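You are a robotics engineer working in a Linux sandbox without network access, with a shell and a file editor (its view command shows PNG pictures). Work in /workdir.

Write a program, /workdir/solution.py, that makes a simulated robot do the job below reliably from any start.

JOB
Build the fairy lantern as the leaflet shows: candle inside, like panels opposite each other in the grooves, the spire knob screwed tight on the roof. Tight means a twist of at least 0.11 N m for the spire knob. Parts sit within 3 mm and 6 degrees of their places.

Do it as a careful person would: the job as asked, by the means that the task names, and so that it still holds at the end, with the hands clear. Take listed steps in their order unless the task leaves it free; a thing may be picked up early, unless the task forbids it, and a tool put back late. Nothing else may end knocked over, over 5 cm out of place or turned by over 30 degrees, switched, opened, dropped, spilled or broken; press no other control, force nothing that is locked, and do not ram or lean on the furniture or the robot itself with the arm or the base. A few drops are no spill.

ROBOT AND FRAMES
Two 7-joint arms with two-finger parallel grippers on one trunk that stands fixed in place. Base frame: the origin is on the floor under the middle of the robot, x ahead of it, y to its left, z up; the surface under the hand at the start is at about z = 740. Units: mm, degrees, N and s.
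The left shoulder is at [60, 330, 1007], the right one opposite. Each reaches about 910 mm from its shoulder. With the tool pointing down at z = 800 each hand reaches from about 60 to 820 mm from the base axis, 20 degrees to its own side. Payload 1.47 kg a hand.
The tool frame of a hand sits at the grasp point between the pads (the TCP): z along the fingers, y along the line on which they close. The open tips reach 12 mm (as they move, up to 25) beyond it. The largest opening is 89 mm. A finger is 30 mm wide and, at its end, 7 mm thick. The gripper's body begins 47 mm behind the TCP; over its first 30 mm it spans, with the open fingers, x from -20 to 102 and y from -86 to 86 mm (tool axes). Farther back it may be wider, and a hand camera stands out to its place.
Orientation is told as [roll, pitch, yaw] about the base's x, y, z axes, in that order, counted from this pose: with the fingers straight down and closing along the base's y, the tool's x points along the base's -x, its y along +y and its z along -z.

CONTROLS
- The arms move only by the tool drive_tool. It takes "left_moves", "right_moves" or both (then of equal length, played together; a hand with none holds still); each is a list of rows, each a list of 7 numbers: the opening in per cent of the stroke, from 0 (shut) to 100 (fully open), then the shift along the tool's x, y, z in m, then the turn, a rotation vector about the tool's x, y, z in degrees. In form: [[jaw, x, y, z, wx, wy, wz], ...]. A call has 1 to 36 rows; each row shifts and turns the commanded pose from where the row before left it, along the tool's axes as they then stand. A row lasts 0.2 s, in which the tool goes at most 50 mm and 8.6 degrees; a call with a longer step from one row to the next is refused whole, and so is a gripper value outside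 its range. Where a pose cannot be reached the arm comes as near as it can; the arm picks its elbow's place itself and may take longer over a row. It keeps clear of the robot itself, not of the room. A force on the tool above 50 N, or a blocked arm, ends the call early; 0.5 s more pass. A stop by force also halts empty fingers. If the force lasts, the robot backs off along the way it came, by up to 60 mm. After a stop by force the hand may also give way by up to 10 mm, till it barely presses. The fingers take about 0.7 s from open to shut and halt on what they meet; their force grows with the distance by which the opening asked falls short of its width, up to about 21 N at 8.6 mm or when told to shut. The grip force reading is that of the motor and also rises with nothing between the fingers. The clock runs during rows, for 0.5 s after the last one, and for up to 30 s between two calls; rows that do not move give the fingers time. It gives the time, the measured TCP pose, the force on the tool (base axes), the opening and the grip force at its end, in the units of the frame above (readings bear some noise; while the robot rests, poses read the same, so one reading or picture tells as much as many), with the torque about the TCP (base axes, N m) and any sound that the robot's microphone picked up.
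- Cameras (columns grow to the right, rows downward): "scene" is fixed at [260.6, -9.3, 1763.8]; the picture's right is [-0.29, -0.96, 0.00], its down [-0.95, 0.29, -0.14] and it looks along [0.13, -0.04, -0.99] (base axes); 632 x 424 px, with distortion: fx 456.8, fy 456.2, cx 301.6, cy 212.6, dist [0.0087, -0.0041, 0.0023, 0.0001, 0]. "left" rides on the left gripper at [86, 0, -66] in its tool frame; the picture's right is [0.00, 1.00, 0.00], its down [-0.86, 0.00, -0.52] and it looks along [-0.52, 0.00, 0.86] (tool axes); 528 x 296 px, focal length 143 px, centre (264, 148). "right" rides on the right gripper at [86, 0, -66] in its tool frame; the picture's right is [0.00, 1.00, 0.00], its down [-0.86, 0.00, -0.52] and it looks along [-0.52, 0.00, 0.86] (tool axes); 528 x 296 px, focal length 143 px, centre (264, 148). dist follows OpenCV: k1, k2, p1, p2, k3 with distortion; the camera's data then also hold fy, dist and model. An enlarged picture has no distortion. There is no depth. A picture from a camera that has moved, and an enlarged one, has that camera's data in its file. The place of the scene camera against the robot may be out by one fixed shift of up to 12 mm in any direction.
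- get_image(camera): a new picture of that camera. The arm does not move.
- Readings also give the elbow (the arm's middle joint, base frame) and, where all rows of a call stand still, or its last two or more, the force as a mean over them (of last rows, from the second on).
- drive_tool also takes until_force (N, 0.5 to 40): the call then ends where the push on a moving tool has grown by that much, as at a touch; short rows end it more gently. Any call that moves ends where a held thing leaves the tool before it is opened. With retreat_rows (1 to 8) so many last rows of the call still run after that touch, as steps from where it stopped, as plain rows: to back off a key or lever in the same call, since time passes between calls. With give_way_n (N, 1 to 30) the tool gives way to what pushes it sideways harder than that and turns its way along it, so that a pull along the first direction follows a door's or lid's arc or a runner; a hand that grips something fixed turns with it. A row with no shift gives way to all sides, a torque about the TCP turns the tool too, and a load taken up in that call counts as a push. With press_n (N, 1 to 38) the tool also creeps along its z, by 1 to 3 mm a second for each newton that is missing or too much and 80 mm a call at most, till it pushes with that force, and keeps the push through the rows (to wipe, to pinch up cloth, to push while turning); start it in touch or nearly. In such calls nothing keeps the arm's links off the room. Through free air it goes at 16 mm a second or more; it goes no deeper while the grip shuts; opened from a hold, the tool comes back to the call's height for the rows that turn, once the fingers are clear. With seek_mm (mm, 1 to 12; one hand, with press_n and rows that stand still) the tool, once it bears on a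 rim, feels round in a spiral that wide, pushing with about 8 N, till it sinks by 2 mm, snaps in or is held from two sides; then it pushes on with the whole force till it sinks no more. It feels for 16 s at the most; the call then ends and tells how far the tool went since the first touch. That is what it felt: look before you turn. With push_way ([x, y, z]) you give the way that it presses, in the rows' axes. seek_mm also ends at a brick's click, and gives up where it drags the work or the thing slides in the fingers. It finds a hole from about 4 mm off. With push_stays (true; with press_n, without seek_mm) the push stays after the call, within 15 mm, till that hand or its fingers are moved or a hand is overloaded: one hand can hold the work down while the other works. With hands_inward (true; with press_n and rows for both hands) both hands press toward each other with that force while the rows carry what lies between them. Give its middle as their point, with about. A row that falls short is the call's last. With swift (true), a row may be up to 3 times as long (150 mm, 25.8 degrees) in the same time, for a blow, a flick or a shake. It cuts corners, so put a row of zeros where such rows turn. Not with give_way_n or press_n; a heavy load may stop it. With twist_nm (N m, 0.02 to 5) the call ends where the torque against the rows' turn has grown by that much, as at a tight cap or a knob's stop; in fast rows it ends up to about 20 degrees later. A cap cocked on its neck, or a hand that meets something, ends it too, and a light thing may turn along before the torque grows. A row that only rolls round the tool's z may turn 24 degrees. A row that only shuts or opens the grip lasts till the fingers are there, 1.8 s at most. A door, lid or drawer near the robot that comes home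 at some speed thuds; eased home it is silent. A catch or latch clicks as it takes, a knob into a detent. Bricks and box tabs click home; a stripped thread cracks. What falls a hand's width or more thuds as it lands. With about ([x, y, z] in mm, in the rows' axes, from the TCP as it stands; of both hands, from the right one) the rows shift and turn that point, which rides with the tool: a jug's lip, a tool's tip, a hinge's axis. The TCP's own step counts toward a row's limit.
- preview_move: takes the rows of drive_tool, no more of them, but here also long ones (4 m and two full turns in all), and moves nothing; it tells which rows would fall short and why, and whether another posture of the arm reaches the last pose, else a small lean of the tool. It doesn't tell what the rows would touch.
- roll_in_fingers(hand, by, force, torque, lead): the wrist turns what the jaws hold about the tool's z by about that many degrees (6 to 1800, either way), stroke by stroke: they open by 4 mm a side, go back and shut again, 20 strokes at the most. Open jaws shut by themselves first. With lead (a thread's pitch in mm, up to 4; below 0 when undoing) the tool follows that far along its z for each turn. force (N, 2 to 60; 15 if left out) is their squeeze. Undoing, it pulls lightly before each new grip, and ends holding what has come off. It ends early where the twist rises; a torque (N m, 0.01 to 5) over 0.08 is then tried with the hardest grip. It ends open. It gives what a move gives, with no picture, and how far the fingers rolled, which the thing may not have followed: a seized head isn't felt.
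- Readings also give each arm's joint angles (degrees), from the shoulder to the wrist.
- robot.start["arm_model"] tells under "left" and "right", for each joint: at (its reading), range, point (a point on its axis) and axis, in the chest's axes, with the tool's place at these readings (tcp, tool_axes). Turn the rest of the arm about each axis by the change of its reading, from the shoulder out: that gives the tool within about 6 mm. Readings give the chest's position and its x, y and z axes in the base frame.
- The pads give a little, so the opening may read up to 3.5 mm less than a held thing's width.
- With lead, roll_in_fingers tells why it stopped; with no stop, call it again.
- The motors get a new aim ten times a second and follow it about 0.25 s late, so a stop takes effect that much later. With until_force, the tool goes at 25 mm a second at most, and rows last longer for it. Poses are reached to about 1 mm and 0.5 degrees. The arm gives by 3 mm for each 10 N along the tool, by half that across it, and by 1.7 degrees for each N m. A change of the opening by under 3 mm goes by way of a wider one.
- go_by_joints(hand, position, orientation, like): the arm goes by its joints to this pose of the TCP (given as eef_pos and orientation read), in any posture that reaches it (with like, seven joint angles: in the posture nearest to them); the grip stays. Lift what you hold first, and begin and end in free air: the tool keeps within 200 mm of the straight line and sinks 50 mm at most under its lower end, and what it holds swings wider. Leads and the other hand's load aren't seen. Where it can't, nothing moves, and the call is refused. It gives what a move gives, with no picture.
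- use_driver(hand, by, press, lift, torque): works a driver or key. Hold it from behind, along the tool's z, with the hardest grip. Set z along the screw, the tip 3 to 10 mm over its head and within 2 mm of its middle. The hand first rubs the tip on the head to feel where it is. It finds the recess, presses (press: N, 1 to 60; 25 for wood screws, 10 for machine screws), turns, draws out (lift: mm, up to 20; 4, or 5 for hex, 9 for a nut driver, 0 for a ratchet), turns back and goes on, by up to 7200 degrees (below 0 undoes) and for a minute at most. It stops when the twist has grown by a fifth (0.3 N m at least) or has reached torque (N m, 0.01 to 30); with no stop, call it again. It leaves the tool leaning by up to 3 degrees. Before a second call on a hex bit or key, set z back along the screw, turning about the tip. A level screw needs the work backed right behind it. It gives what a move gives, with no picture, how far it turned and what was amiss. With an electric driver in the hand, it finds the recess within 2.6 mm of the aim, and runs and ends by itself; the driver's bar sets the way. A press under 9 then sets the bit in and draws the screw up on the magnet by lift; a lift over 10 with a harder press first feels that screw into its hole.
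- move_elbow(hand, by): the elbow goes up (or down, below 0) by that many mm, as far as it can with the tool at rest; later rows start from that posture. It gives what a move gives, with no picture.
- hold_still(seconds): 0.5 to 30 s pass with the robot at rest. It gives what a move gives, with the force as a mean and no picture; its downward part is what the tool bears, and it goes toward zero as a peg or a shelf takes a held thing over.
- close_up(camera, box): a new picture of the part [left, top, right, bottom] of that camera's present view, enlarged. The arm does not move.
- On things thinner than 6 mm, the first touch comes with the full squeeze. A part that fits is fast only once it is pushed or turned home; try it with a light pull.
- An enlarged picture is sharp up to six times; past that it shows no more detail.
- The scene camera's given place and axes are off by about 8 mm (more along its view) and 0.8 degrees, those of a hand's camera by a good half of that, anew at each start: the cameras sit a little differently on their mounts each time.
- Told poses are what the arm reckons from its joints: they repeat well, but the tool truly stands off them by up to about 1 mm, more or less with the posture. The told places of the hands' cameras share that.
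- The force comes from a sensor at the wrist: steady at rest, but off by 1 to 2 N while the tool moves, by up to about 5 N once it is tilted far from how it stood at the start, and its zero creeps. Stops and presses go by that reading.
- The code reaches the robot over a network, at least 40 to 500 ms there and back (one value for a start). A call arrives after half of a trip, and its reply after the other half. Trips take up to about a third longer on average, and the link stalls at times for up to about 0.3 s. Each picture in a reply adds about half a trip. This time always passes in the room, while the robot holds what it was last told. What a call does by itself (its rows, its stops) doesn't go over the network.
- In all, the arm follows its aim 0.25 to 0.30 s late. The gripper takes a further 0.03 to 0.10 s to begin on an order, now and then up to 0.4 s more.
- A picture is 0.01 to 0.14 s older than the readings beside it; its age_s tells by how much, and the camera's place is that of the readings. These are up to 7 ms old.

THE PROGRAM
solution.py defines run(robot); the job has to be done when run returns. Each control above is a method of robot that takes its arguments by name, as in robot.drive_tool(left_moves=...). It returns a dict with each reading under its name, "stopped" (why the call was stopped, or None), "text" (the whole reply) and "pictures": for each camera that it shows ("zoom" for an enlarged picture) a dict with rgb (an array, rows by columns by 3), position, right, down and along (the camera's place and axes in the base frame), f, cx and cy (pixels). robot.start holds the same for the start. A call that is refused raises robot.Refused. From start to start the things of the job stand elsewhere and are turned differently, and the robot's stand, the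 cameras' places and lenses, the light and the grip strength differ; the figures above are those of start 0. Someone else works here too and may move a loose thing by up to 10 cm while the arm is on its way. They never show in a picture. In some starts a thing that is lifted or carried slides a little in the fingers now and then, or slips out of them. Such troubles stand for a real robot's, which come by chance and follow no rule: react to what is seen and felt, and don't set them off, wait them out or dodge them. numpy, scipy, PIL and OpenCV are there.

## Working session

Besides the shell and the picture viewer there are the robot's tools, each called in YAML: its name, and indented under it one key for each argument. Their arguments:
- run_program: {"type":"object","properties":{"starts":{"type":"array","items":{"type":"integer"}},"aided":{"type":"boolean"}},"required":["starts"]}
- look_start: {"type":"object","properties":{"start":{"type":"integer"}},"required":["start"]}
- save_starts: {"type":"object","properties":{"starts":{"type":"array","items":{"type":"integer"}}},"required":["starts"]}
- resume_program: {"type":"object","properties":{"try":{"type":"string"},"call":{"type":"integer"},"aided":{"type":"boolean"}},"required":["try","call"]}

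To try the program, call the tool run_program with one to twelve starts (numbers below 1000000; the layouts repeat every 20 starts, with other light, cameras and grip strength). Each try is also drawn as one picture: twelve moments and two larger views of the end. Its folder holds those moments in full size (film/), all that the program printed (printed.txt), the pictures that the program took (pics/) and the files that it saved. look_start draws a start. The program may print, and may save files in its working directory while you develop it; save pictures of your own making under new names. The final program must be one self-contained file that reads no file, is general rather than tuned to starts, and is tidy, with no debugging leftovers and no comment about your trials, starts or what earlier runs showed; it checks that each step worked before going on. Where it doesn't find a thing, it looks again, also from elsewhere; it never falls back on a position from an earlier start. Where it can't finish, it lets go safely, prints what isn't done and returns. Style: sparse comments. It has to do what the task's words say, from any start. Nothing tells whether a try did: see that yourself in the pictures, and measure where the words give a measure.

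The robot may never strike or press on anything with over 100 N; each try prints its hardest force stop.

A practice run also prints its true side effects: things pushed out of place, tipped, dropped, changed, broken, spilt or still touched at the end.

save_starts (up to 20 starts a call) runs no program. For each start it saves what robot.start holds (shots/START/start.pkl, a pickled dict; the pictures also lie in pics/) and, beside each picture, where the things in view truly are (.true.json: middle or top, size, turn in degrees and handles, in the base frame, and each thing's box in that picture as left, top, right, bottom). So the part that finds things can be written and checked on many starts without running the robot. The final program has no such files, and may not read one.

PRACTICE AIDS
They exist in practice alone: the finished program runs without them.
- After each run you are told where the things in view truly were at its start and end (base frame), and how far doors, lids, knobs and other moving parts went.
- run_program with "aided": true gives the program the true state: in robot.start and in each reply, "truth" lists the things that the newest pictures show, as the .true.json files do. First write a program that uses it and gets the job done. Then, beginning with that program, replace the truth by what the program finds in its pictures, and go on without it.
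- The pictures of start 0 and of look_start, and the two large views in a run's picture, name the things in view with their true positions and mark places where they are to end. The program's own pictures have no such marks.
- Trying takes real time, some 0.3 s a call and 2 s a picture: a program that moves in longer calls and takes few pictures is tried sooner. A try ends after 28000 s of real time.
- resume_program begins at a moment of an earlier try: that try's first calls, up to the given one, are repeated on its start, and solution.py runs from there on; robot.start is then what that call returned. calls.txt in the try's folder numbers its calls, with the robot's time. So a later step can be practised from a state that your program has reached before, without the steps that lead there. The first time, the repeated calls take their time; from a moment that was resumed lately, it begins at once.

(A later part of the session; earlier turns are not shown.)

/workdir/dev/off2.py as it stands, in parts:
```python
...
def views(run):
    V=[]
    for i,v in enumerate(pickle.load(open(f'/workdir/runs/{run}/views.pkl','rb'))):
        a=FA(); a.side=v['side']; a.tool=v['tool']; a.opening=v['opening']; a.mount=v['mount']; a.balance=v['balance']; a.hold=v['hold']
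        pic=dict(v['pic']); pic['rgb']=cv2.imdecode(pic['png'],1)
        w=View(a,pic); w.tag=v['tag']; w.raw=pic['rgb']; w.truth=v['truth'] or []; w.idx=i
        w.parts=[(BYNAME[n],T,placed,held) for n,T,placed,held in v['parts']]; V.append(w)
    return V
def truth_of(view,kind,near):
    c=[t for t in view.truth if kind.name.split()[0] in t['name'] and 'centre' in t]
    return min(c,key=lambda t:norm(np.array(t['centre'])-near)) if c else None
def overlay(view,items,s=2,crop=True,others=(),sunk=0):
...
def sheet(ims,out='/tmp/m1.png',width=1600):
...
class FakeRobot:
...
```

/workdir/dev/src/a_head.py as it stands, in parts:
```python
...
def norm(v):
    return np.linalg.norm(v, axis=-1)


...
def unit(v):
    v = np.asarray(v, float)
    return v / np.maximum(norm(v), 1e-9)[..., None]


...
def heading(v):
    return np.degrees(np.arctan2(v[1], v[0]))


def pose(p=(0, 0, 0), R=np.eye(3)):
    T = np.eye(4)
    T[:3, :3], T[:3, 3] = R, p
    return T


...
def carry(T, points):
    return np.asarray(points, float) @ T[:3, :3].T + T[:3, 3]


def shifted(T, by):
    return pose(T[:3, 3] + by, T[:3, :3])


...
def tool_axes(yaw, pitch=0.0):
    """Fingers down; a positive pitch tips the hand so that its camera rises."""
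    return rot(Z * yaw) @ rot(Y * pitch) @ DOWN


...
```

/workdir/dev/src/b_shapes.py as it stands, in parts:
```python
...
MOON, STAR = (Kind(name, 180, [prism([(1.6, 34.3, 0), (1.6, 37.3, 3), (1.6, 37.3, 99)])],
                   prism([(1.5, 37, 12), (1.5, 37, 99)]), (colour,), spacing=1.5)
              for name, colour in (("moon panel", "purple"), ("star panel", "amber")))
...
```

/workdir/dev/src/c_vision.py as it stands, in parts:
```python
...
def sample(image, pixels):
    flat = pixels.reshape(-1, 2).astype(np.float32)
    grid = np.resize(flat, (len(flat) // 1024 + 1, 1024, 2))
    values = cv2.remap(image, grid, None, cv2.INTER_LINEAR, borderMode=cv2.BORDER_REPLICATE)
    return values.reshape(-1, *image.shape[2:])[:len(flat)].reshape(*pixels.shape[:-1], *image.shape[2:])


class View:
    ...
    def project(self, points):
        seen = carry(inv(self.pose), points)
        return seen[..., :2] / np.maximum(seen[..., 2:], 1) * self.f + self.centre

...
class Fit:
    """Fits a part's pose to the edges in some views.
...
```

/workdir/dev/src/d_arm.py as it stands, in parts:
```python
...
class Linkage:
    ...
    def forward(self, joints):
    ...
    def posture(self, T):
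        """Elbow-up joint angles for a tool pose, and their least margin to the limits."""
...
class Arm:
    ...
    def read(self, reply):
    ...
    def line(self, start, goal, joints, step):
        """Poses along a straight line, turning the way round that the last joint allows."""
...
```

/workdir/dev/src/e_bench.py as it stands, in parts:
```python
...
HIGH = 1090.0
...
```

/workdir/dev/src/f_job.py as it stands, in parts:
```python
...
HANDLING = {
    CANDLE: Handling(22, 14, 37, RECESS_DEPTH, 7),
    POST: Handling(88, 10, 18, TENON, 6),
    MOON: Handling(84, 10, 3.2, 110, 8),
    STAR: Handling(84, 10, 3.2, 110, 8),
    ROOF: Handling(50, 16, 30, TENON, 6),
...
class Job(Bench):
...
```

```bash
cd /workdir; cat > /tmp/t1.py <<'E'
exec(open('/workdir/dev/off2.py').read())
J=Job(FakeRobot(0)); L,R=J.arms
print(L.linkage.limits.tolist()); print(L.linkage.points.round()); print(L.linkage.tool[:3,3])
def chain(arm,q):
    T,p,a=arm.linkage.forward(np.array(q,float))
    k=np.array([p[1],p[3],p[4],p[5],p[6],T[:3,3]]); return T,k
def dense(k): return np.vstack([np.linspace(a,b,12) for a,b in zip(k,k[1:])])
def dist(a,qa,b,Tb):
    qb=b.linkage.posture(Tb)[0]; T,ka=chain(a,qa); _,kb=chain(b,qb)
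    D=norm(dense(ka)[:,None]-dense(kb)[None]); i,j=np.unravel_index(D.argmin(),D.shape)
    return T[:3,3],round(D.min()),round(i/12,1),round(j/12,1)
PL=pose((430,620,HIGH),tool_axes(180))
for q in ([68,26,10,89,-5,65,46],[67,27,12,82,-6,72,27],[50,40,38,68,-24,80,-84],[71,23,2,102,-1,56,88]): print(dist(R,q,L,PL))
PR=pose((520,-545,HIGH),tool_axes(180))
for q in ([56,42,31,57,-20,86,-74],): print(dist(L,q,R,PR))
for p in ((430,620),(60,750),(-250,600)):
    P=pose((*p,HIGH),tool_axes(heading(np.array(p)-(60,330))+140))
    for q in ([78,32,0,107,0,41,85],[86,33,-1,106,-28,45,113],[71,35,1,103,25,49,61]): print(p,q,dist(R,q,L,P))
print(chain(L,L.linkage.posture(PL)[0])[1])
E
python3 /tmp/t1.py; grep -h MISSED runs/0*/log.txt | cut -c1-200 | awk '{k=$5 $6; if(!(k in s)){s[k]=1; print}}' | head -30
```

```text
[[-175.0, 175.0], [-116.0, 118.0], [-175.0, 175.0], [23.0, 181.0], [-175.0, 175.0], [-95.0, 178.0], [-175.0, 175.0]]
[[  60.  330. 1007.]
 [  60.  330. 1007.]
 [ -22.  394. 1281.]
 [  24.  376. 1299.]
 [ 346.  237. 1286.]
 [ 346.  237. 1286.]
 [ 415.  205. 1189.]]
[ 414.8  204.8 1039.4]
(array([204.2, 247.7, 929.3]), 162, np.float64(3.9), np.float64(0.2))
(array([205.1, 253.5, 962.5]), 157, np.float64(3.9), np.float64(0.3))
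(array([241.8, 278.7, 964.6]), 179, np.float64(3.9), np.float64(0.4))
(array([225.8, 204.1, 875.3]), 206, np.float64(3.9), np.float64(0.1))
(array([ 252.4, -288.8,  993.6]), 164, np.float64(3.8), np.float64(0.6))
(430, 620) [78, 32, 0, 107, 0, 41, 85] (array([176. , 216.6, 773.3]), 182, np.float64(3.8), np.float64(0.0))
(430, 620) [86, 33, -1, 106, -28, 45, 113] (array([165.4, 218.9, 774.9]), 148, np.float64(3.8), np.float64(0.0))
(430, 620) [71, 35, 1, 103, 25, 49, 61] (array([175.2, 213.7, 769.3]), 225, np.float64(3.7), np.float64(0.0))
(60, 750) [78, 32, 0, 107, 0, 41, 85] (array([176. , 216.6, 773.3]), 182, np.float64(3.8), np.float64(0.0))
(60, 750) [86, 33, -1, 106, -28, 45, 113] (array([165.4, 218.9, 774.9]), 148, np.float64(3.8), np.float64(0.0))
(60, 750) [71, 35, 1, 103, 25, 49, 61] (array([175.2, 213.7, 769.3]), 225, np.float64(3.7), np.float64(0.0))
(-250, 600) [78, 32, 0, 107, 0, 41, 85] (array([176. , 216.6, 773.3]), 182, np.float64(3.8), np.float64(0.0))
(-250, 600) [86, 33, -1, 106, -28, 45, 113] (array([165.4, 218.9, 774.9]), 148, np.float64(3.8), np.float64(0.0))
(-250, 600) [71, 35, 1, 103, 25, 49, 61] (array([175.2, 213.7, 769.3]), 225, np.float64(3.7), np.float64(0.0))
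[[  59.8  329.8 1007. ]
 [  95.2  357.5 1301.2]
 [ 370.1  573.  1336.7]
 [ 370.1  573.  1336.7]
 [ 429.9  619.9 1239.7]
 [ 430.   620.  1089.9]]
[264   487] MISSED [366.  260.2 961.9] yaw 135 right tcp [ 369.7  224.9 1088.9] yaw 137 tip [0.1 0.1] w 88.7 F [0.2 0.  0. ] Mz 0.0 J [ 58  51  15  21 -12 109 106]
[ 40    88] MISSED [ 544.7 -115.2  991.1] yaw 2 left tcp [ 541.7  -84.2 1089.7] yaw 10 tip [-0.1 -0.2] w 88.8 F [ 0.  -0.2 -0.1] Mz 0.0 J [  33   50   32   24  -26  108 -123]
[186   411] MISSED [ 502.1 -157.9  881.3] yaw -180 right tcp [637.9  45.1 973.2] yaw 91 tip [ 0.  -0.2] w 18.4 F [0.3 0.  0.2] Mz -0.01 J [ 39  62 -32  22  28  98 117]
[268   584] MISSED [576.4  96.3 958.5] yaw 105 right tcp [ 571.9   45.2 1090.1] yaw 111 tip [ 0.3 -0.1] w 88.8 F [ 0.2 -0.2  0.2] Mz 0.0 J [ 36  53   0  16   0 111 106]
[362   787] MISSED [ 395.4 -225.2  928.1] yaw -135 left tcp [ 397.1 -205.9 1094. ] yaw -136 tip [-0.4  0.1] w 88.8 F [0.  0.  0.3] Mz 0.0 J [ 51  52  37  20 -30 111 108]
[372   813] MISSED [ 313.  -265.9  825.8] yaw -172 left tcp [ 313.  -265.8  957.7] yaw -172 tip [  4.7 -33.9] w 46.8 F [ 0.1 -0.4 -0.1] Mz 0.04 J [ 80  33  -3  79 -35  69  98]
[382   840] MISSED [ 313.1 -265.4  825.9] yaw -173 left tcp [ 313.  -265.9  958.9] yaw -173 tip [  4.2 -33.7] w 47.2 F [-0.1  0.1  0.4] Mz -0.01 J [ 80  33  -3  79 -35  69  98]
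[392   868] MISSED [ 313.  -266.   826.1] yaw -172 left tcp [ 313.3 -266.2  958.7] yaw -172 tip [  4.8 -33.8] w 46.8 F [-0.1 -0.3 -0.2] Mz 0.03 J [ 78  34   0  78 -36  70  99]
[402   895] MISSED [ 313.  -266.4  825.8] yaw -172 left tcp [ 313.1 -266.2  959.8] yaw -172 tip [  4.7 -33.9] w 47.6 F [ 0.3 -0.3 -0.2] Mz 0.03 J [ 80  33  -3  78 -35  70  98]
[412   923] MISSED [ 313.2 -266.1  825.9] yaw -172 left tcp [ 313.1 -266.1  958. ] yaw -172 tip [  4.8 -34. ] w 47.2 F [ 0.2 -0.1  0.1] Mz 0.02 J [ 78  33   0  78 -36  70  99]
[422   951] MISSED [ 313.1 -265.7  826. ] yaw -172 left tcp [ 313.4 -265.9  957.9] yaw -172 tip [  4.5 -33.8] w 46.8 F [ 0.  -0.4  0.2] Mz 0.03 J [ 80  33  -2  79 -35  69  98]
[ 73   144] MISSED [174.5 215.3 841.6] yaw 173 right tcp [199.7 248.5 924.9] yaw -146 tip [-0.  -0.1] w 56.8 F [-0.1 -0.1 -0.2] Mz 0.0 J [68 26 10 89 -5 65 46]
[ 76   150] MISSED [226.1 207.  923.4] yaw 165 right tcp [226.2 207.3 880.3] yaw 165 tip [-0.2  0.1] w 88.7 F [-0.1  0.  -0.1] Mz 0.0 J [ 71  23   2 102  -1  56  88]
[ 85   163] MISSED [174.7 215.3 841.8] yaw -7 right tcp [205.1 254.5 967.4] yaw -128 tip [0. 0.] w 56.8 F [-0.2 -0.1 -0.2] Mz 0.0 J [67 27 12 82 -6 72 27]
[ 93   182] MISSED [226.5 206.9 923.3] yaw 165 right tcp [227.1 207.8 880.2] yaw 165 tip [0.  0.1] w 88.7 F [ 0.   0.1 -0.1] Mz 0.0 J [ 69  23   4 102  -2  56  88]
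[102   194] MISSED [174.5 215.4 841.5] yaw -7 right tcp [205.3 254.1 967.4] yaw -127 tip [-0.1 -0. ] w 56.8 F [ 0.   0.2 -0.1] Mz 0.01 J [66 27 13 82 -6 72 27]
[107   207] MISSED [174.1 215.3 841.6] yaw 173 right tcp [200.1 248.4 923. ] yaw -147 tip [0. 0.] w 56.8 F [ 0.2  0.2 -0.3] Mz 0.0 J [68 26 10 89 -5 65 46]
[110   213] MISSED [226.2 207.  923.3] yaw 165 right tcp [225.7 206.6 877.2] yaw 165 tip [ 0.2 -0.1] w 88.7 F [ 0.1  0.1 -0.1] Mz 0.01 J [ 71  22   2 103  -1  55  88]
[124   238] MISSED [174.6 215.2 841.6] yaw 173 right tcp [198.7 247.3 922.6] yaw -146 tip [-0.1  0.3] w 56.8 F [-0.2  0.   0. ] Mz 0.0 J [67 26 12 89 -6 65 46]
[127   243] MISSED [ 520.  -344.6 1090. ] yaw 180 right tcp [ 518.7 -345.3 1046.2] yaw 180 tip [-0.  -0.2] w 56.8 F [0.  0.1 0. ] Mz 0.0 J [ 28  -5 -29 108  -2  76   0]
[222   555] MISSED [227.9 284.5 967.1] yaw 15 right tcp [236.  281.9 968.2] yaw -10 tip [ 0.1 -0. ] w 88.7 F [ 0.2 -0.3  0.5] Mz 0.02 J [ 50  40  38  68 -24  80 -84]
[ 50    87] MISSED [653.5 -54.3 971.9] yaw 96 left tcp [631.6 -56.1 971.5] yaw 96 tip [-0.1 -0.1] w 88.8 F [0.1 0.2 0.2] Mz -0.01 J [ 34  60  -2  25   2  95 -51]
[289   612] MISSED [ 244.1 -293.1  929.5] yaw -15 left tcp [ 257.9 -289.3  992.9] yaw 25 tip [ 0.  -0.1] w 88.9 F [0.3 0.1 0.8] Mz 0.0 J [ 56  42  31  57 -20  86 -74]
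[ 50    92] MISSED [ 654.7 -110.4  970.9] yaw 92 left tcp [ 589.1 -112.6  970.1] yaw 92 tip [0. 0.] w 88.8 F [ 0.3  0.2 -0.2] Mz 0.0 J [ 40  60  -2  24   1  96 -48]
```

```bash
cd /workdir; for r in 209 204; do echo == $r; grep -E ' twist |twist_nm' runs/014_start$r/log.txt | tail -28 | sed -e 's/  */ /g; s/ J \[.*//; s/tip \[[^]]*\]//' | cut -c1-150; done
```

```text
== 209
[328 734] twist -0.01 right tcp [444.7 -14.2 963.6] yaw 9  w 26.9 F [0.6 1.1 0.3] Mz -0.01
[330 745] drive 39 {'twist_nm': 0.06} right tcp [445.2 -14.6 963.1] yaw 70  w 26.9 F [ 0.4 1.4 -1.1] Mz 0.0
[335 759] twist -0.01 right tcp [444.4 -14.1 963.9] yaw 9  w 26.9 F [1. 1. 0.4] Mz -0.01
[337 770] drive 39 {'twist_nm': 0.06} right tcp [444.6 -14.3 963.1] yaw 69  w 26.9 F [0.6 1.3 0.2] Mz 0.02
[342 784] twist 0.00 right tcp [444.7 -14.8 963.7] yaw 9  w 26.9 F [0.5 1.7 0.4] Mz 0.0
[344 794] drive 39 {'twist_nm': 0.06} right tcp [444.9 -14.5 963. ] yaw 69  w 26.9 F [0.7 1.3 0.1] Mz 0.03
[349 808] twist 0.00 right tcp [444.6 -14.3 964.3] yaw 9  w 26.9 F [0.9 1.1 0.3] Mz 0.0
[351 819] drive 39 {'twist_nm': 0.06} right tcp [444.7 -14.5 963.1] yaw 69  w 26.9 F [0.7 1.5 0.3] Mz 0.03
[356 833] twist 0.00 right tcp [444.7 -14.5 963.4] yaw 9  w 26.9 F [0.6 1.9 0.4] Mz 0.0
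[358 846] drive 39 {'twist_nm': 0.06} right tcp [444.7 -14.5 963.1] yaw 69  w 26.9 F [0.6 1.4 0.1] Mz 0.01
[363 860] twist 0.02 right tcp [444.2 -14.3 963.9] yaw 9  w 26.9 F [0.8 1.4 0.3] Mz 0.02
[365 870] drive 39 {'twist_nm': 0.06} right tcp [444.6 -14.5 963.2] yaw 69  w 26.9 F [0.6 1.6 0.2] Mz 0.02
[370 884] twist 0.00 right tcp [444.5 -14.4 963.7] yaw 9  w 26.9 F [0.7 1.6 0.3] Mz 0.0
[372 899] drive 39 {'twist_nm': 0.06} right tcp [444.5 -13.9 963.6] yaw 69  w 26.9 F [0.6 1.5 0.1] Mz 0.02
[377 914] twist 0.00 right tcp [444.7 -14.5 964.1] yaw 9  w 26.9 F [0.7 0.9 0.3] Mz 0.0
[378 917] drive 39 {'twist_nm': 0.06} STOPPED right tcp [444.6 -14.6 964. ] yaw -40  w 26.9 F [1. 1.2 0. ] Mz -0.01
[380 919] twist 0.04 right tcp [445.9 -13.8 964. ] yaw -44  w 26.4 F [-0.2 -0.2 10.6] Mz 0.04
[382 922] twist 0.10 right tcp [445.9 -13.6 964. ] yaw -48  w 26.4 F [ 0.4 0.3 10.1] Mz 0.1
[384 924] twist 0.11 right tcp [446.2 -13.5 964.1] yaw -52  w 26.4 F [ 0.3 0.5 10.1] Mz 0.11
[386 927] twist 0.13 right tcp [446.1 -12.6 964. ] yaw -56  w 26.4 F [0.5 0.3 9.9] Mz 0.13
[388 929] twist 0.11 right tcp [446.2 -12.9 964. ] yaw -60  w 26.4 F [0.3 1. 9.8] Mz 0.11
[390 932] twist 0.13 right tcp [446.3 -12.7 964. ] yaw -64  w 25.9 F [0.6 1.1 9.6] Mz 0.13
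[392 934] twist 0.16 right tcp [446. -12.6 964. ] yaw -68  w 25.9 F [0.5 1. 9.8] Mz 0.16
[394 937] twist 0.34 right tcp [446.3 -12.2 964.1] yaw -71  w 26.4 F [-0.2 0.9 9.8] Mz 0.34
== 204
[325 780] twist -0.01 right tcp [446.3 36.6 963. ] yaw 14  w 26.4 F [ 0.2 -0.3 0.4] Mz -0.01
[327 794] drive 39 {'twist_nm': 0.06} right tcp [446.7 36.2 962.7] yaw 74  w 26.4 F [ 0.2 -0.7 -2.1] Mz 0.01
[332 809] twist -0.01 right tcp [446.5 36.6 962.9] yaw 13  w 26.8 F [-0.2 -0.3 0.1] Mz -0.01
[334 821] drive 39 {'twist_nm': 0.06} right tcp [446.8 36.5 963.4] yaw 73  w 26.8 F [ 0.1 -0.9 0. ] Mz 0.01
[339 837] twist 0.00 right tcp [446.5 36.6 963.5] yaw 13  w 26.8 F [-0.1 -0.7 0.6] Mz 0.0
[341 849] drive 39 {'twist_nm': 0.06} right tcp [446.4 36.5 962.7] yaw 73  w 26.8 F [-0.3 -0.3 0.2] Mz 0.01
[346 864] twist 0.00 right tcp [446.9 36.9 963.6] yaw 13  w 26.8 F [-0.1 -0.7 0.2] Mz 0.0
[348 874] drive 39 {'twist_nm': 0.06} right tcp [446.8 36.6 962.6] yaw 73  w 26.8 F [ 0.1 -0.3 0.3] Mz 0.02
[353 889] twist 0.00 right tcp [446.8 36.4 963.4] yaw 13  w 26.8 F [-0.1 -0.4 0.5] Mz 0.0
[355 899] drive 39 {'twist_nm': 0.06} right tcp [446.6 36.5 962.4] yaw 73  w 26.8 F [ 0. -0.5 0.5] Mz 0.01
[360 914] twist 0.00 right tcp [446.6 36.7 963.2] yaw 13  w 26.8 F [ 0.1 -0.8 0.3] Mz 0.0
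[362 924] drive 39 {'twist_nm': 0.06} right tcp [446.4 36.5 962.5] yaw 73  w 26.8 F [ 0. -0.4 0.4] Mz 0.01
[367 939] twist 0.01 right tcp [446.9 36.4 963.2] yaw 13  w 26.8 F [ 0.1 -0.6 0.4] Mz 0.01
[369 949] drive 39 {'twist_nm': 0.06} right tcp [446.5 36.7 962.5] yaw 73  w 26.8 F [ 0. -0.4 0.3] Mz 0.02
[374 964] twist 0.00 right tcp [446.7 36.5 962.8] yaw 13  w 26.8 F [-0.1 -0.8 0.1] Mz 0.0
[375 967] drive 39 {'twist_nm': 0.06} STOPPED right tcp [446.6 36.4 962.8] yaw -35  w 26.8 F [ 0.1 -0.6 0.4] Mz -0.05
[377 970] twist 0.07 right tcp [447.3 37.3 962.8] yaw -39  w 26.8 F [-0.3 -1.4 7.4] Mz 0.07
[379 973] twist 0.07 right tcp [447.6 37.8 962.9] yaw -43  w 26.8 F [-0.1 -1.2 6.9] Mz 0.07
[381 975] twist 0.10 right tcp [447.5 38.3 963. ] yaw -47  w 26.8 F [-0.4 -1.3 7. ] Mz 0.1
[383 978] twist 0.15 right tcp [447.1 37.7 962.9] yaw -51  w 26.8 F [ 0.1 -0.9 6.3] Mz 0.15
[385 981] twist 0.08 right tcp [447.5 37.6 962.4] yaw -55  w 26.8 F [-0.2 -1.1 6.9] Mz 0.08
[387 984] twist 0.10 right tcp [447.3 37.6 961.9] yaw -59  w 26.8 F [-0.2 -1.2 6.3] Mz 0.1
[389 987] twist 0.06 right tcp [447.3 37.5 961.5] yaw -63  w 26.8 F [-0.1 -0.8 5.1] Mz 0.06
[391 990] twist 0.02 right tcp [446.8 37.2 960.7] yaw -67  w 26.4 F [-0.7 -1.2 4.9] Mz 0.02
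[393 992] twist 0.15 right tcp [446.9 38. 960.9] yaw -71  w 26.0 F [-0.2 -0.8 5.1] Mz 0.15
[395 995] twist 0.17 right tcp [447.2 37.8 960.9] yaw -75  w 26.0 F [-0.2 -0.4 5. ] Mz 0.17
```

```bash
cd /workdir; cat > /tmp/t2.py <<'E'
exec(open('/workdir/dev/off2.py').read())
V=views('014_start209')
ims=[]
for v in V:
    if v.tag=='examine':
        ims.append((v.idx,v.raw))
print([i for i,_ in ims])
sheet([cv2.resize(im,None,fx=1.0,fy=1.0) for i,im in ims[10:16]],width=1620)
E
python3 /tmp/t2.py
```

```text
[22, 23, 28, 29, 34, 35, 40, 41, 52, 53, 58, 59, 64, 65, 70, 71, 76, 77, 82, 83, 88, 89]
```

View /tmp/m1.png

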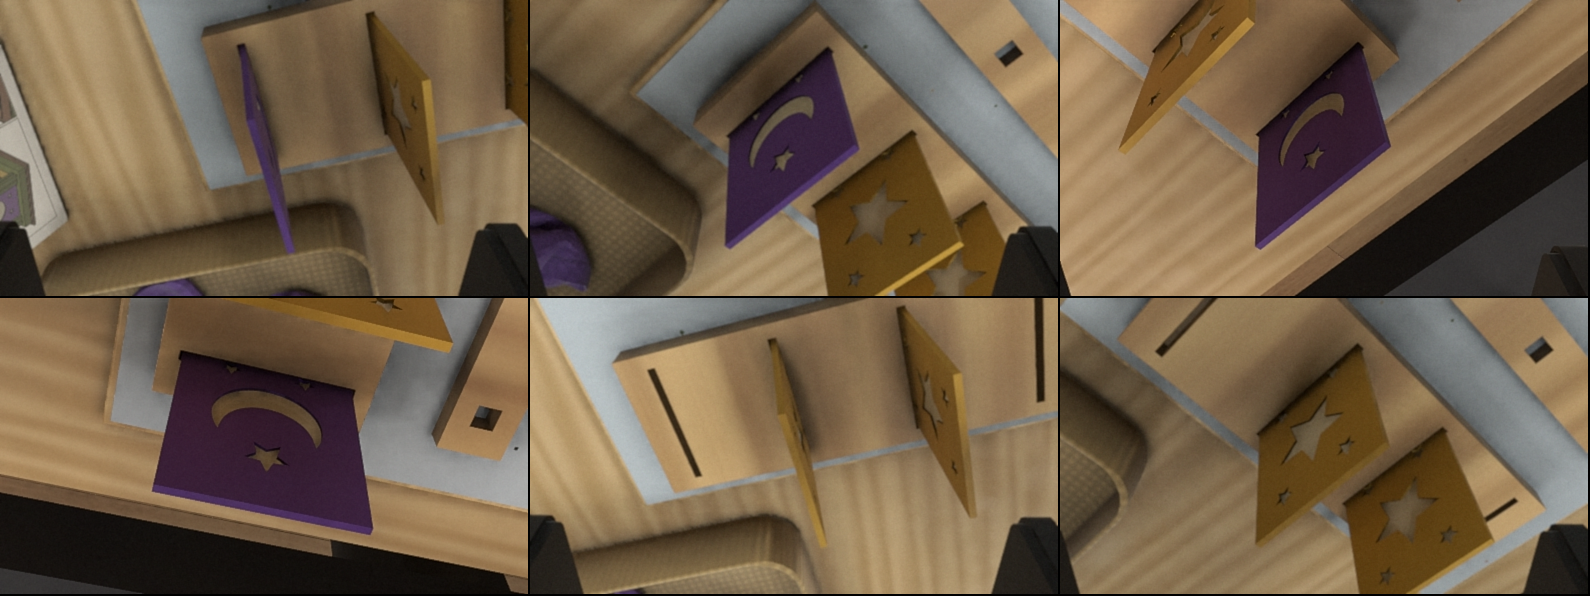

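```bash
cd /workdir; cat > /tmp/t2.py <<'E'
exec(open('/workdir/dev/off2.py').read())
ims=[]
for run in ('014_start209','014_start207','014_start213'):
  V=views(run)
  for i,v in enumerate(V):
    if v.tag=='pick':
        # part being picked = held in next view
        held=[k for k,(kind,T,p,h) in enumerate(V[i+1].parts) if h]
        if not held: continue
        kind,T,_,_=v.parts[held[0]]
        if kind not in (MOON,STAR): continue
        u=max(V[i-2:i],key=lambda u:abs(unit(u.pose[:3,3]-carry(T,kind.middle))@T[:3,0]))
        s=np.sign((u.pose[:3,3]-T[:3,3])@T[:3,0])
        zz,yy=np.mgrid[104:-5:-0.4,-42:42:0.4]
        P=carry(T,np.stack([0*yy+1.6*s,yy,zz],-1))
        im=sample(u.raw.astype(np.float32),u.project(P)).clip(0,255).astype(np.uint8)
        for z in range(0,101,10): cv2.line(im,(0,int((104-z)/.4)),(8,int((104-z)/.4)),(255,255,255),1)
        for y in range(-40,41,10): cv2.line(im,(int((y+42)/.4),0),(int((y+42)/.4),8),(255,255,255),1)
        ims.append(im)
sheet(ims,width=1300)
E
python3 /tmp/t2.py
```

```text
(no output)
```

View /tmp/m1.png

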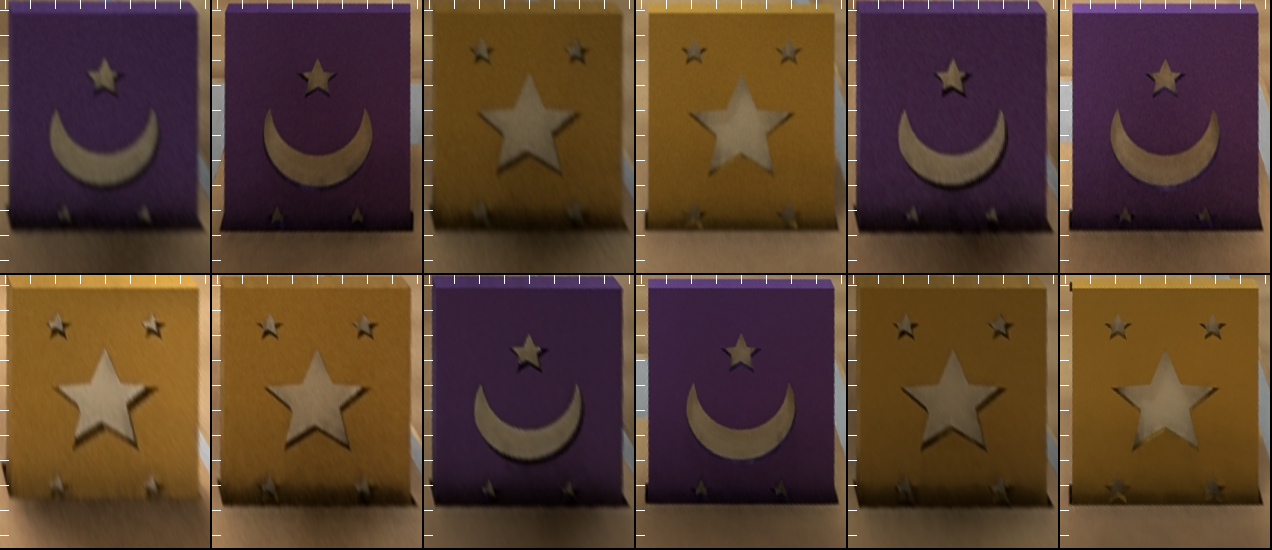

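```bash
cd /workdir; cat dev/slips.py; python3 dev/slips.py 014 | cut -c1-200 | head -60; grep -h -i seek runs/014_start209/calls.txt | head -3 | cut -c1-400; grep -h STOP\  runs/01[1-4]*/log.txt | cut -c13-200 | sed 's/[0-9.]\+/N/g' | sort | uniq -c | sort -rn | head -20
```

```text
exec(open('/workdir/dev/off2.py').read())
import os
for run in sorted(glob.glob(f'/workdir/runs/{sys.argv[1]}*')):
    D=pickle.load(open(run+'/views.pkl','rb')); out=[]; bias={}
    for i,v in enumerate(D):
        T=[t for t in v['truth'] or [] if 'centre' in t]
        if v['tag']=='put' and D[i-1]['tag']=='pick':
            n,P=[(n,P) for n,P,p,h in v['parts'] if h][0]; k=BYNAME[n]; c=carry(P,k.middle)
            ts=[t for t in T if n.split()[0] in t['name']]
            t=min(ts,key=lambda t:norm(c-t['centre']))
            d=(np.array(t['centre'])-c)@v['tool'][:3,:3]
            out.append(f"{i}{n[:4]}({d[0]:.0f},{d[1]:.0f},{d[2]:.0f})t{t['tilt']}")
    print(os.path.basename(run)[-3:],*out)
202 25cand(-1,1,-1)t0 31post(0,0,-1)t0 37post(-1,1,-0)t0 43post(-1,-1,-1)t0 49post(-2,0,-1)t0 55moon(-1,0,-0)t0 61moon(-0,0,-0)t0 67star(-1,-1,-1)t0 73star(-0,-1,-1)t0 79roof(0,-0,2)t0 85roof(-0,-1,5)
203 25cand(-0,-0,8)t0 31post(0,-0,-0)t0 37post(0,0,0)t0 43post(-1,0,-0)t0 61post(1,-0,1)t0 67moon(-1,0,4)t0 73moon(1,0,-1)t0 79star(0,-0,5)t0 85star(-0,0,6)t0 91roof(1,-0,0)t0
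204 25cand(1,-1,-1)t0 36post(-0,0,0)t0 42post(1,0,3)t1 48post(1,-1,-0)t0 54post(-1,1,0)t0 60moon(-0,1,5)t0 66moon(0,0,-0)t0 72star(0,0,7)t0 78star(0,-1,15)t0 84roof(0,-1,-1)t0 90spir(-0,0,0)t0
206
207 25cand(-1,-0,-1)t0 31post(1,0,-1)t0 37post(-0,-1,-1)t0 43post(0,0,0)t0 67post(-0,0,-1)t0 73moon(0,0,-1)t0 79moon(1,-1,-1)t0 85star(-0,-1,-1)t0 91star(-0,0,-1)t0 97roof(0,0,-0)t0 103spir(1,-1,-1)t0
209 25cand(-1,-0,-1)t0 31post(0,1,-1)t0 37post(0,0,0)t0 43post(-1,-0,-0)t0 55post(1,-1,-0)t0 61moon(-1,-1,-0)t0 67moon(1,0,-0)t0 73star(1,-0,-1)t0 79star(1,-1,1)t0 85roof(0,0,-1)t0 91spir(-0,0,0)t0
210 30cand(-0,0,-1)t0 36post(-0,-0,0)t0 42post(0,1,-1)t0 48post(1,-1,-3)t0 54post(-0,-1,-2)t0 60moon(0,0,-0)t0 72moon(-0,-0,-1)t0 78star(-0,1,-0)t0 84star(-1,-0,-1)t0 90roof(-1,-1,-2)t0 96spir(-1,0,0)
212
213 25cand(-0,-1,-1)t0 31post(0,-1,-1)t0 37post(0,1,1)t0 43post(0,0,1)t0 49post(0,0,1)t0 55moon(-1,-0,-0)t0 61moon(0,1,6)t0 67star(0,0,-0)t0 73star(0,0,-0)t0 84roof(-0,-0,-0)t0 90spir(0,0,0)t0
214 25cand(0,-0,-1)t0 31post(-0,-0,-1)t0 37post(-0,-0,-0)t0 43post(0,0,-1)t0 49post(1,-0,-0)t0 55moon(-1,-0,1)t0 61moon(-0,0,1)t0 67star(0,0,-0)t0 73star(-0,0,0)t0 79roof(-0,1,0)t0 91spir(-0,0,0)t0
216
217 25cand(-0,-1,-1)t0 31post(-0,0,-0)t0 37post(-1,-0,0)t0 43post(0,-0,1)t0 49post(0,-0,2)t0 55moon(-0,1,0)t0 61moon(-0,-0,7)t0 67star(-0,-0,1)t0 73star(0,0,0)t0 79roof(0,-0,-0)t0 85spir(-0,0,-0)t0
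      2 STOP drive_tool stopped in row N (right hand): the torque grew by the amount asked; the commanded pose is now the measured one
      2 STOP drive_tool stopped in row N (left hand): the held thing left the tool; the commanded pose is now the measured one
```

```bash
cd /workdir; cat > /tmp/t3.py <<'E'
exec(open('/workdir/dev/off2.py').read())
for run in ('014_start203','014_start204','014_start213','014_start217'):
    V=views(run)
    for i,v in enumerate(V):
        if v.tag=='put' and V[i-1].tag=='pick':
            (kind,P),=[(k,T) for k,T,p,h in v.parts if h]
            others=[(k,T) for k,T,p,h in v.parts if not h]
            t=truth_of(v,kind,carry(P,kind.middle)); d=carry(P,kind.middle)[2]-t['centre'][2]
            fr=v.tool@pose(Z*HANDLING[kind].depth)
            fits=[Fit(kind,shifted(P,-Z*drop),[v],[0.3,0.3,1.0,0.2,0.4,0.3],frame=fr,others=others,spread=1.2) for drop in range(-6,19,3)]
            b=max(fits,key=lambda f:f.score)
            print(run[-3:],i,kind.name[:4],f'true {d:5.1f} best {P[2,3]-b.pose[2,3]:5.1f}',' '.join(f'{f.score*100:3.0f}' for f in fits),'|',' '.join(f'{f.score*(f.seen+15):3.0f}' for f in fits))
E
python3 /tmp/t3.py
```

```text
203 25 cand true   7.9 best   9.0  17  17  19  25  52  74  57  33  39 |  21  22  25  34  74 105  81  49  41
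203 31 post true  -0.4 best   0.0  46  54  69  60  52  50  48  49  47 |  58  71  87  77  70  69  67  69  63
203 37 post true   0.1 best   0.2  52  56  71  67  54  51  55  54  50 |  83  87 112  88  71  70  76  76  67
203 43 post true  -0.3 best  -0.1  43  54  68  56  50  47  51  51  47 |  53  88 110  78  65  64  71  72  64
203 61 post true   0.6 best   0.3  44  52  71  66  55  53  55  56  54 |  55  73 110  87  72  73  76  79  72
203 67 moon true   3.8 best   3.1  73  75  78  81  80  77  75  74  72 | 118 122 129 134 134 130 128 126 124
203 73 moon true  -0.8 best  -0.1  72  75  78  76  73  71  70  69  67 | 105 109 112 109 103 100  99  96  93
203 79 star true   5.0 best   6.0  70  72  76  79  79  76  73  71  68 | 112 118 125 132 133 129 125 121 119
203 85 star true   5.7 best   5.9  69  72  76  79  81  79  76  73  71 | 111 118 125 131 135 133 129 125 124
203 91 roof true   0.2 best   0.1  59  81  83  82  78  30  19  21  21 | 234 321 325 325 308 117  76  84  82
204 25 cand true  -0.9 best   0.6  17  25  61  60  28  24  23  25  29 |  30  44 106 104  49  41  40  43  36
204 36 post true   0.4 best  -0.0  40  49  65  55  48  47  54  51  44 |  47  60  80  72  62  62  73  66  58
204 42 post true   3.2 best   6.1  43  43  50  65  69  56  57  61  57 |  52  52  63 106 109  76  94 100  89
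204 48 post true  -0.0 best  -0.2  46  54  70  61  51  51  54  54  51 |  56  66  89  78  69  69  75  77  69
204 54 post true   0.3 best  -0.1  34  55  63  55  44  47  42  37  33 |  38  70  78  68  56  61  55  46  39
204 60 moon true   4.5 best   3.1  76  77  79  82  81  79  78  76  76 | 156 155 161 166 167 160 159 158 164
204 66 moon true  -0.5 best  -0.1  75  77  79  77  73  71  67  65  63 | 116 120 125 123 118 116 111 108 106
204 72 star true   6.6 best   6.0  71  73  76  79  81  80  77  76  75 | 146 152 159 166 169 164 160 162 158
204 78 star true  15.0 best  14.9  68  69  71  73  75  78  80  80  78 | 140 142 148 153 158 163 163 162 156
204 84 roof true  -1.0 best   0.2  44  78  80  79  75  31  17  16  13 | 172 308 314 313 293 121  66  63  51
204 90 spir true   0.4 best  -0.1  25  41  70  47  40  34  29  24  26 |  24  38  65  44  39  34  30  26  30
213 25 cand true  -0.8 best   0.5  22  33  70  68  28  25  24  25  33 |  26  43  93  92  39  36  35  38  37
213 31 post true  -1.0 best  -0.1  51  63  72  63  53  51  50  52  50 |  69 111 120  88  76  75  74  78  71
213 37 post true   1.0 best   2.2  46  49  64  70  60  50  50  50  47 |  61  67 112 123 104  74  76  75  67
213 43 post true   1.4 best   2.4  47  54  61  73  62  53  52  53  52 |  64  96 107 128 106  78  79  80  73
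213 49 post true   1.0 best   3.3  51  53  66  71  58  57  55  56  54 |  91  94 115 124  83  83  82  84  76
213 55 moon true  -0.4 best  -0.0  72  74  78  75  72  69  68  67  66 | 107 110 117 112 106 102 100  98  93
213 61 moon true   6.0 best   6.0  72  72  73  75  79  76  72  71  69 | 107 108 108 110 115 110 104 101  98
213 67 star true  -0.1 best  -0.0  70  74  78  75  71  67  65  65  62 | 106 110 116 112 105  98  95  94  89
213 73 star true  -0.0 best  -0.0  70  73  78  76  71  68  66  64  62 | 105 110 117 113 105  99  96  93  89
213 84 roof true  -0.2 best   0.7  52  80  82  82  79  29  25  27  27 | 205 315 319 320 309 114  99 105 104
213 90 spir true   0.0 best   0.3  29  33  73  53  33  34  28  26  22 |  31  33  71  52  34  35  31  30  27
217 25 cand true  -1.2 best   0.3  19  30  61  58  31  27  27  27  31 |  32  53 107 102  55  47  48  47  40
217 31 post true  -0.0 best   0.1  45  48  64  62  55  53  52  56  54 |  56  59  82  82  75  72  72  80  73
217 37 post true   0.3 best   0.1  46  52  67  60  52  49  52  54  51 |  56  64  84  79  70  67  73  76  68
217 43 post true   0.5 best   0.2  47  50  69  66  54  54  52  55  55 |  59  61  85  87  72  73  72  77  73
217 49 post true   2.2 best   6.0  45  45  50  65  66  52  53  56  54 |  56  56  64  86  88  70  74  79  72
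217 55 moon true   0.2 best   0.0  72  74  78  77  74  73  71  70  68 | 102 107 111 109 105 102  98  96  93
217 61 moon true   6.8 best   6.1  70  71  72  75  79  78  75  73  73 | 102 104 105 107 113 111 106 102 101
217 67 star true   1.0 best   0.1  70  75  79  78  73  71  68  67  65 |  99 106 111 108 101  98  93  90  87
217 73 star true   0.3 best   0.0  71  75  79  77  74  70  68  66  64 | 102 106 112 108 103  97  93  89  86
217 79 roof true  -0.0 best   0.1  66  79  80  80  75  32  20  20  19 | 258 308 314 313 295 126  78  78  76
217 85 spir true  -0.2 best  -0.2  27  50  74  55  42  43  34  31  26 |  30  55  81  61  47  49  39  37  31
```

```bash
cd /workdir; cat > /tmp/t3.py <<'E'
exec(open('/workdir/dev/off2.py').read())
ims=[]
for run,i in (('014_start217',49),('014_start204',42),('014_start217',37)):
    V=views(run); v=V[i]
    (kind,P),=[(k,T) for k,T,p,h in v.parts if h]
    others=[(k,T) for k,T,p,h in v.parts if not h]
    t=truth_of(v,kind,carry(P,kind.middle)); print(t, carry(P,kind.middle))
    ims.append(cv2.resize(v.raw,None,fx=2,fy=2)[:, 330:730])
    for drop in (0,3,6): ims.append(overlay(v,[(kind,shifted(P,-Z*drop))],others=others,crop=False)[:,330:730])
sheet(ims,width=1620)
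E
python3 /tmp/t3.py
```

```text
{'name': 'grooved post', 'centre': [402.0, 78.0, 842.0], 'size': [18.0, 18.0, 120.0], 'yaw': 0.0, 'tilt': 0, 'foot_top_z': [782.0, 902.0]} [401.9  78.  844.2]
{'name': 'grooved post', 'centre': [404.0, 79.0, 842.0], 'size': [18.0, 18.0, 120.0], 'yaw': -1.0, 'tilt': 1, 'foot_top_z': [782.0, 902.0]} [402.6  79.4 845.2]
{'name': 'grooved post', 'centre': [487.0, -8.0, 844.0], 'size': [18.0, 18.0, 120.0], 'yaw': 90.0, 'tilt': 0, 'foot_top_z': [784.0, 904.0]} [487.3  -7.5 844.3]
```

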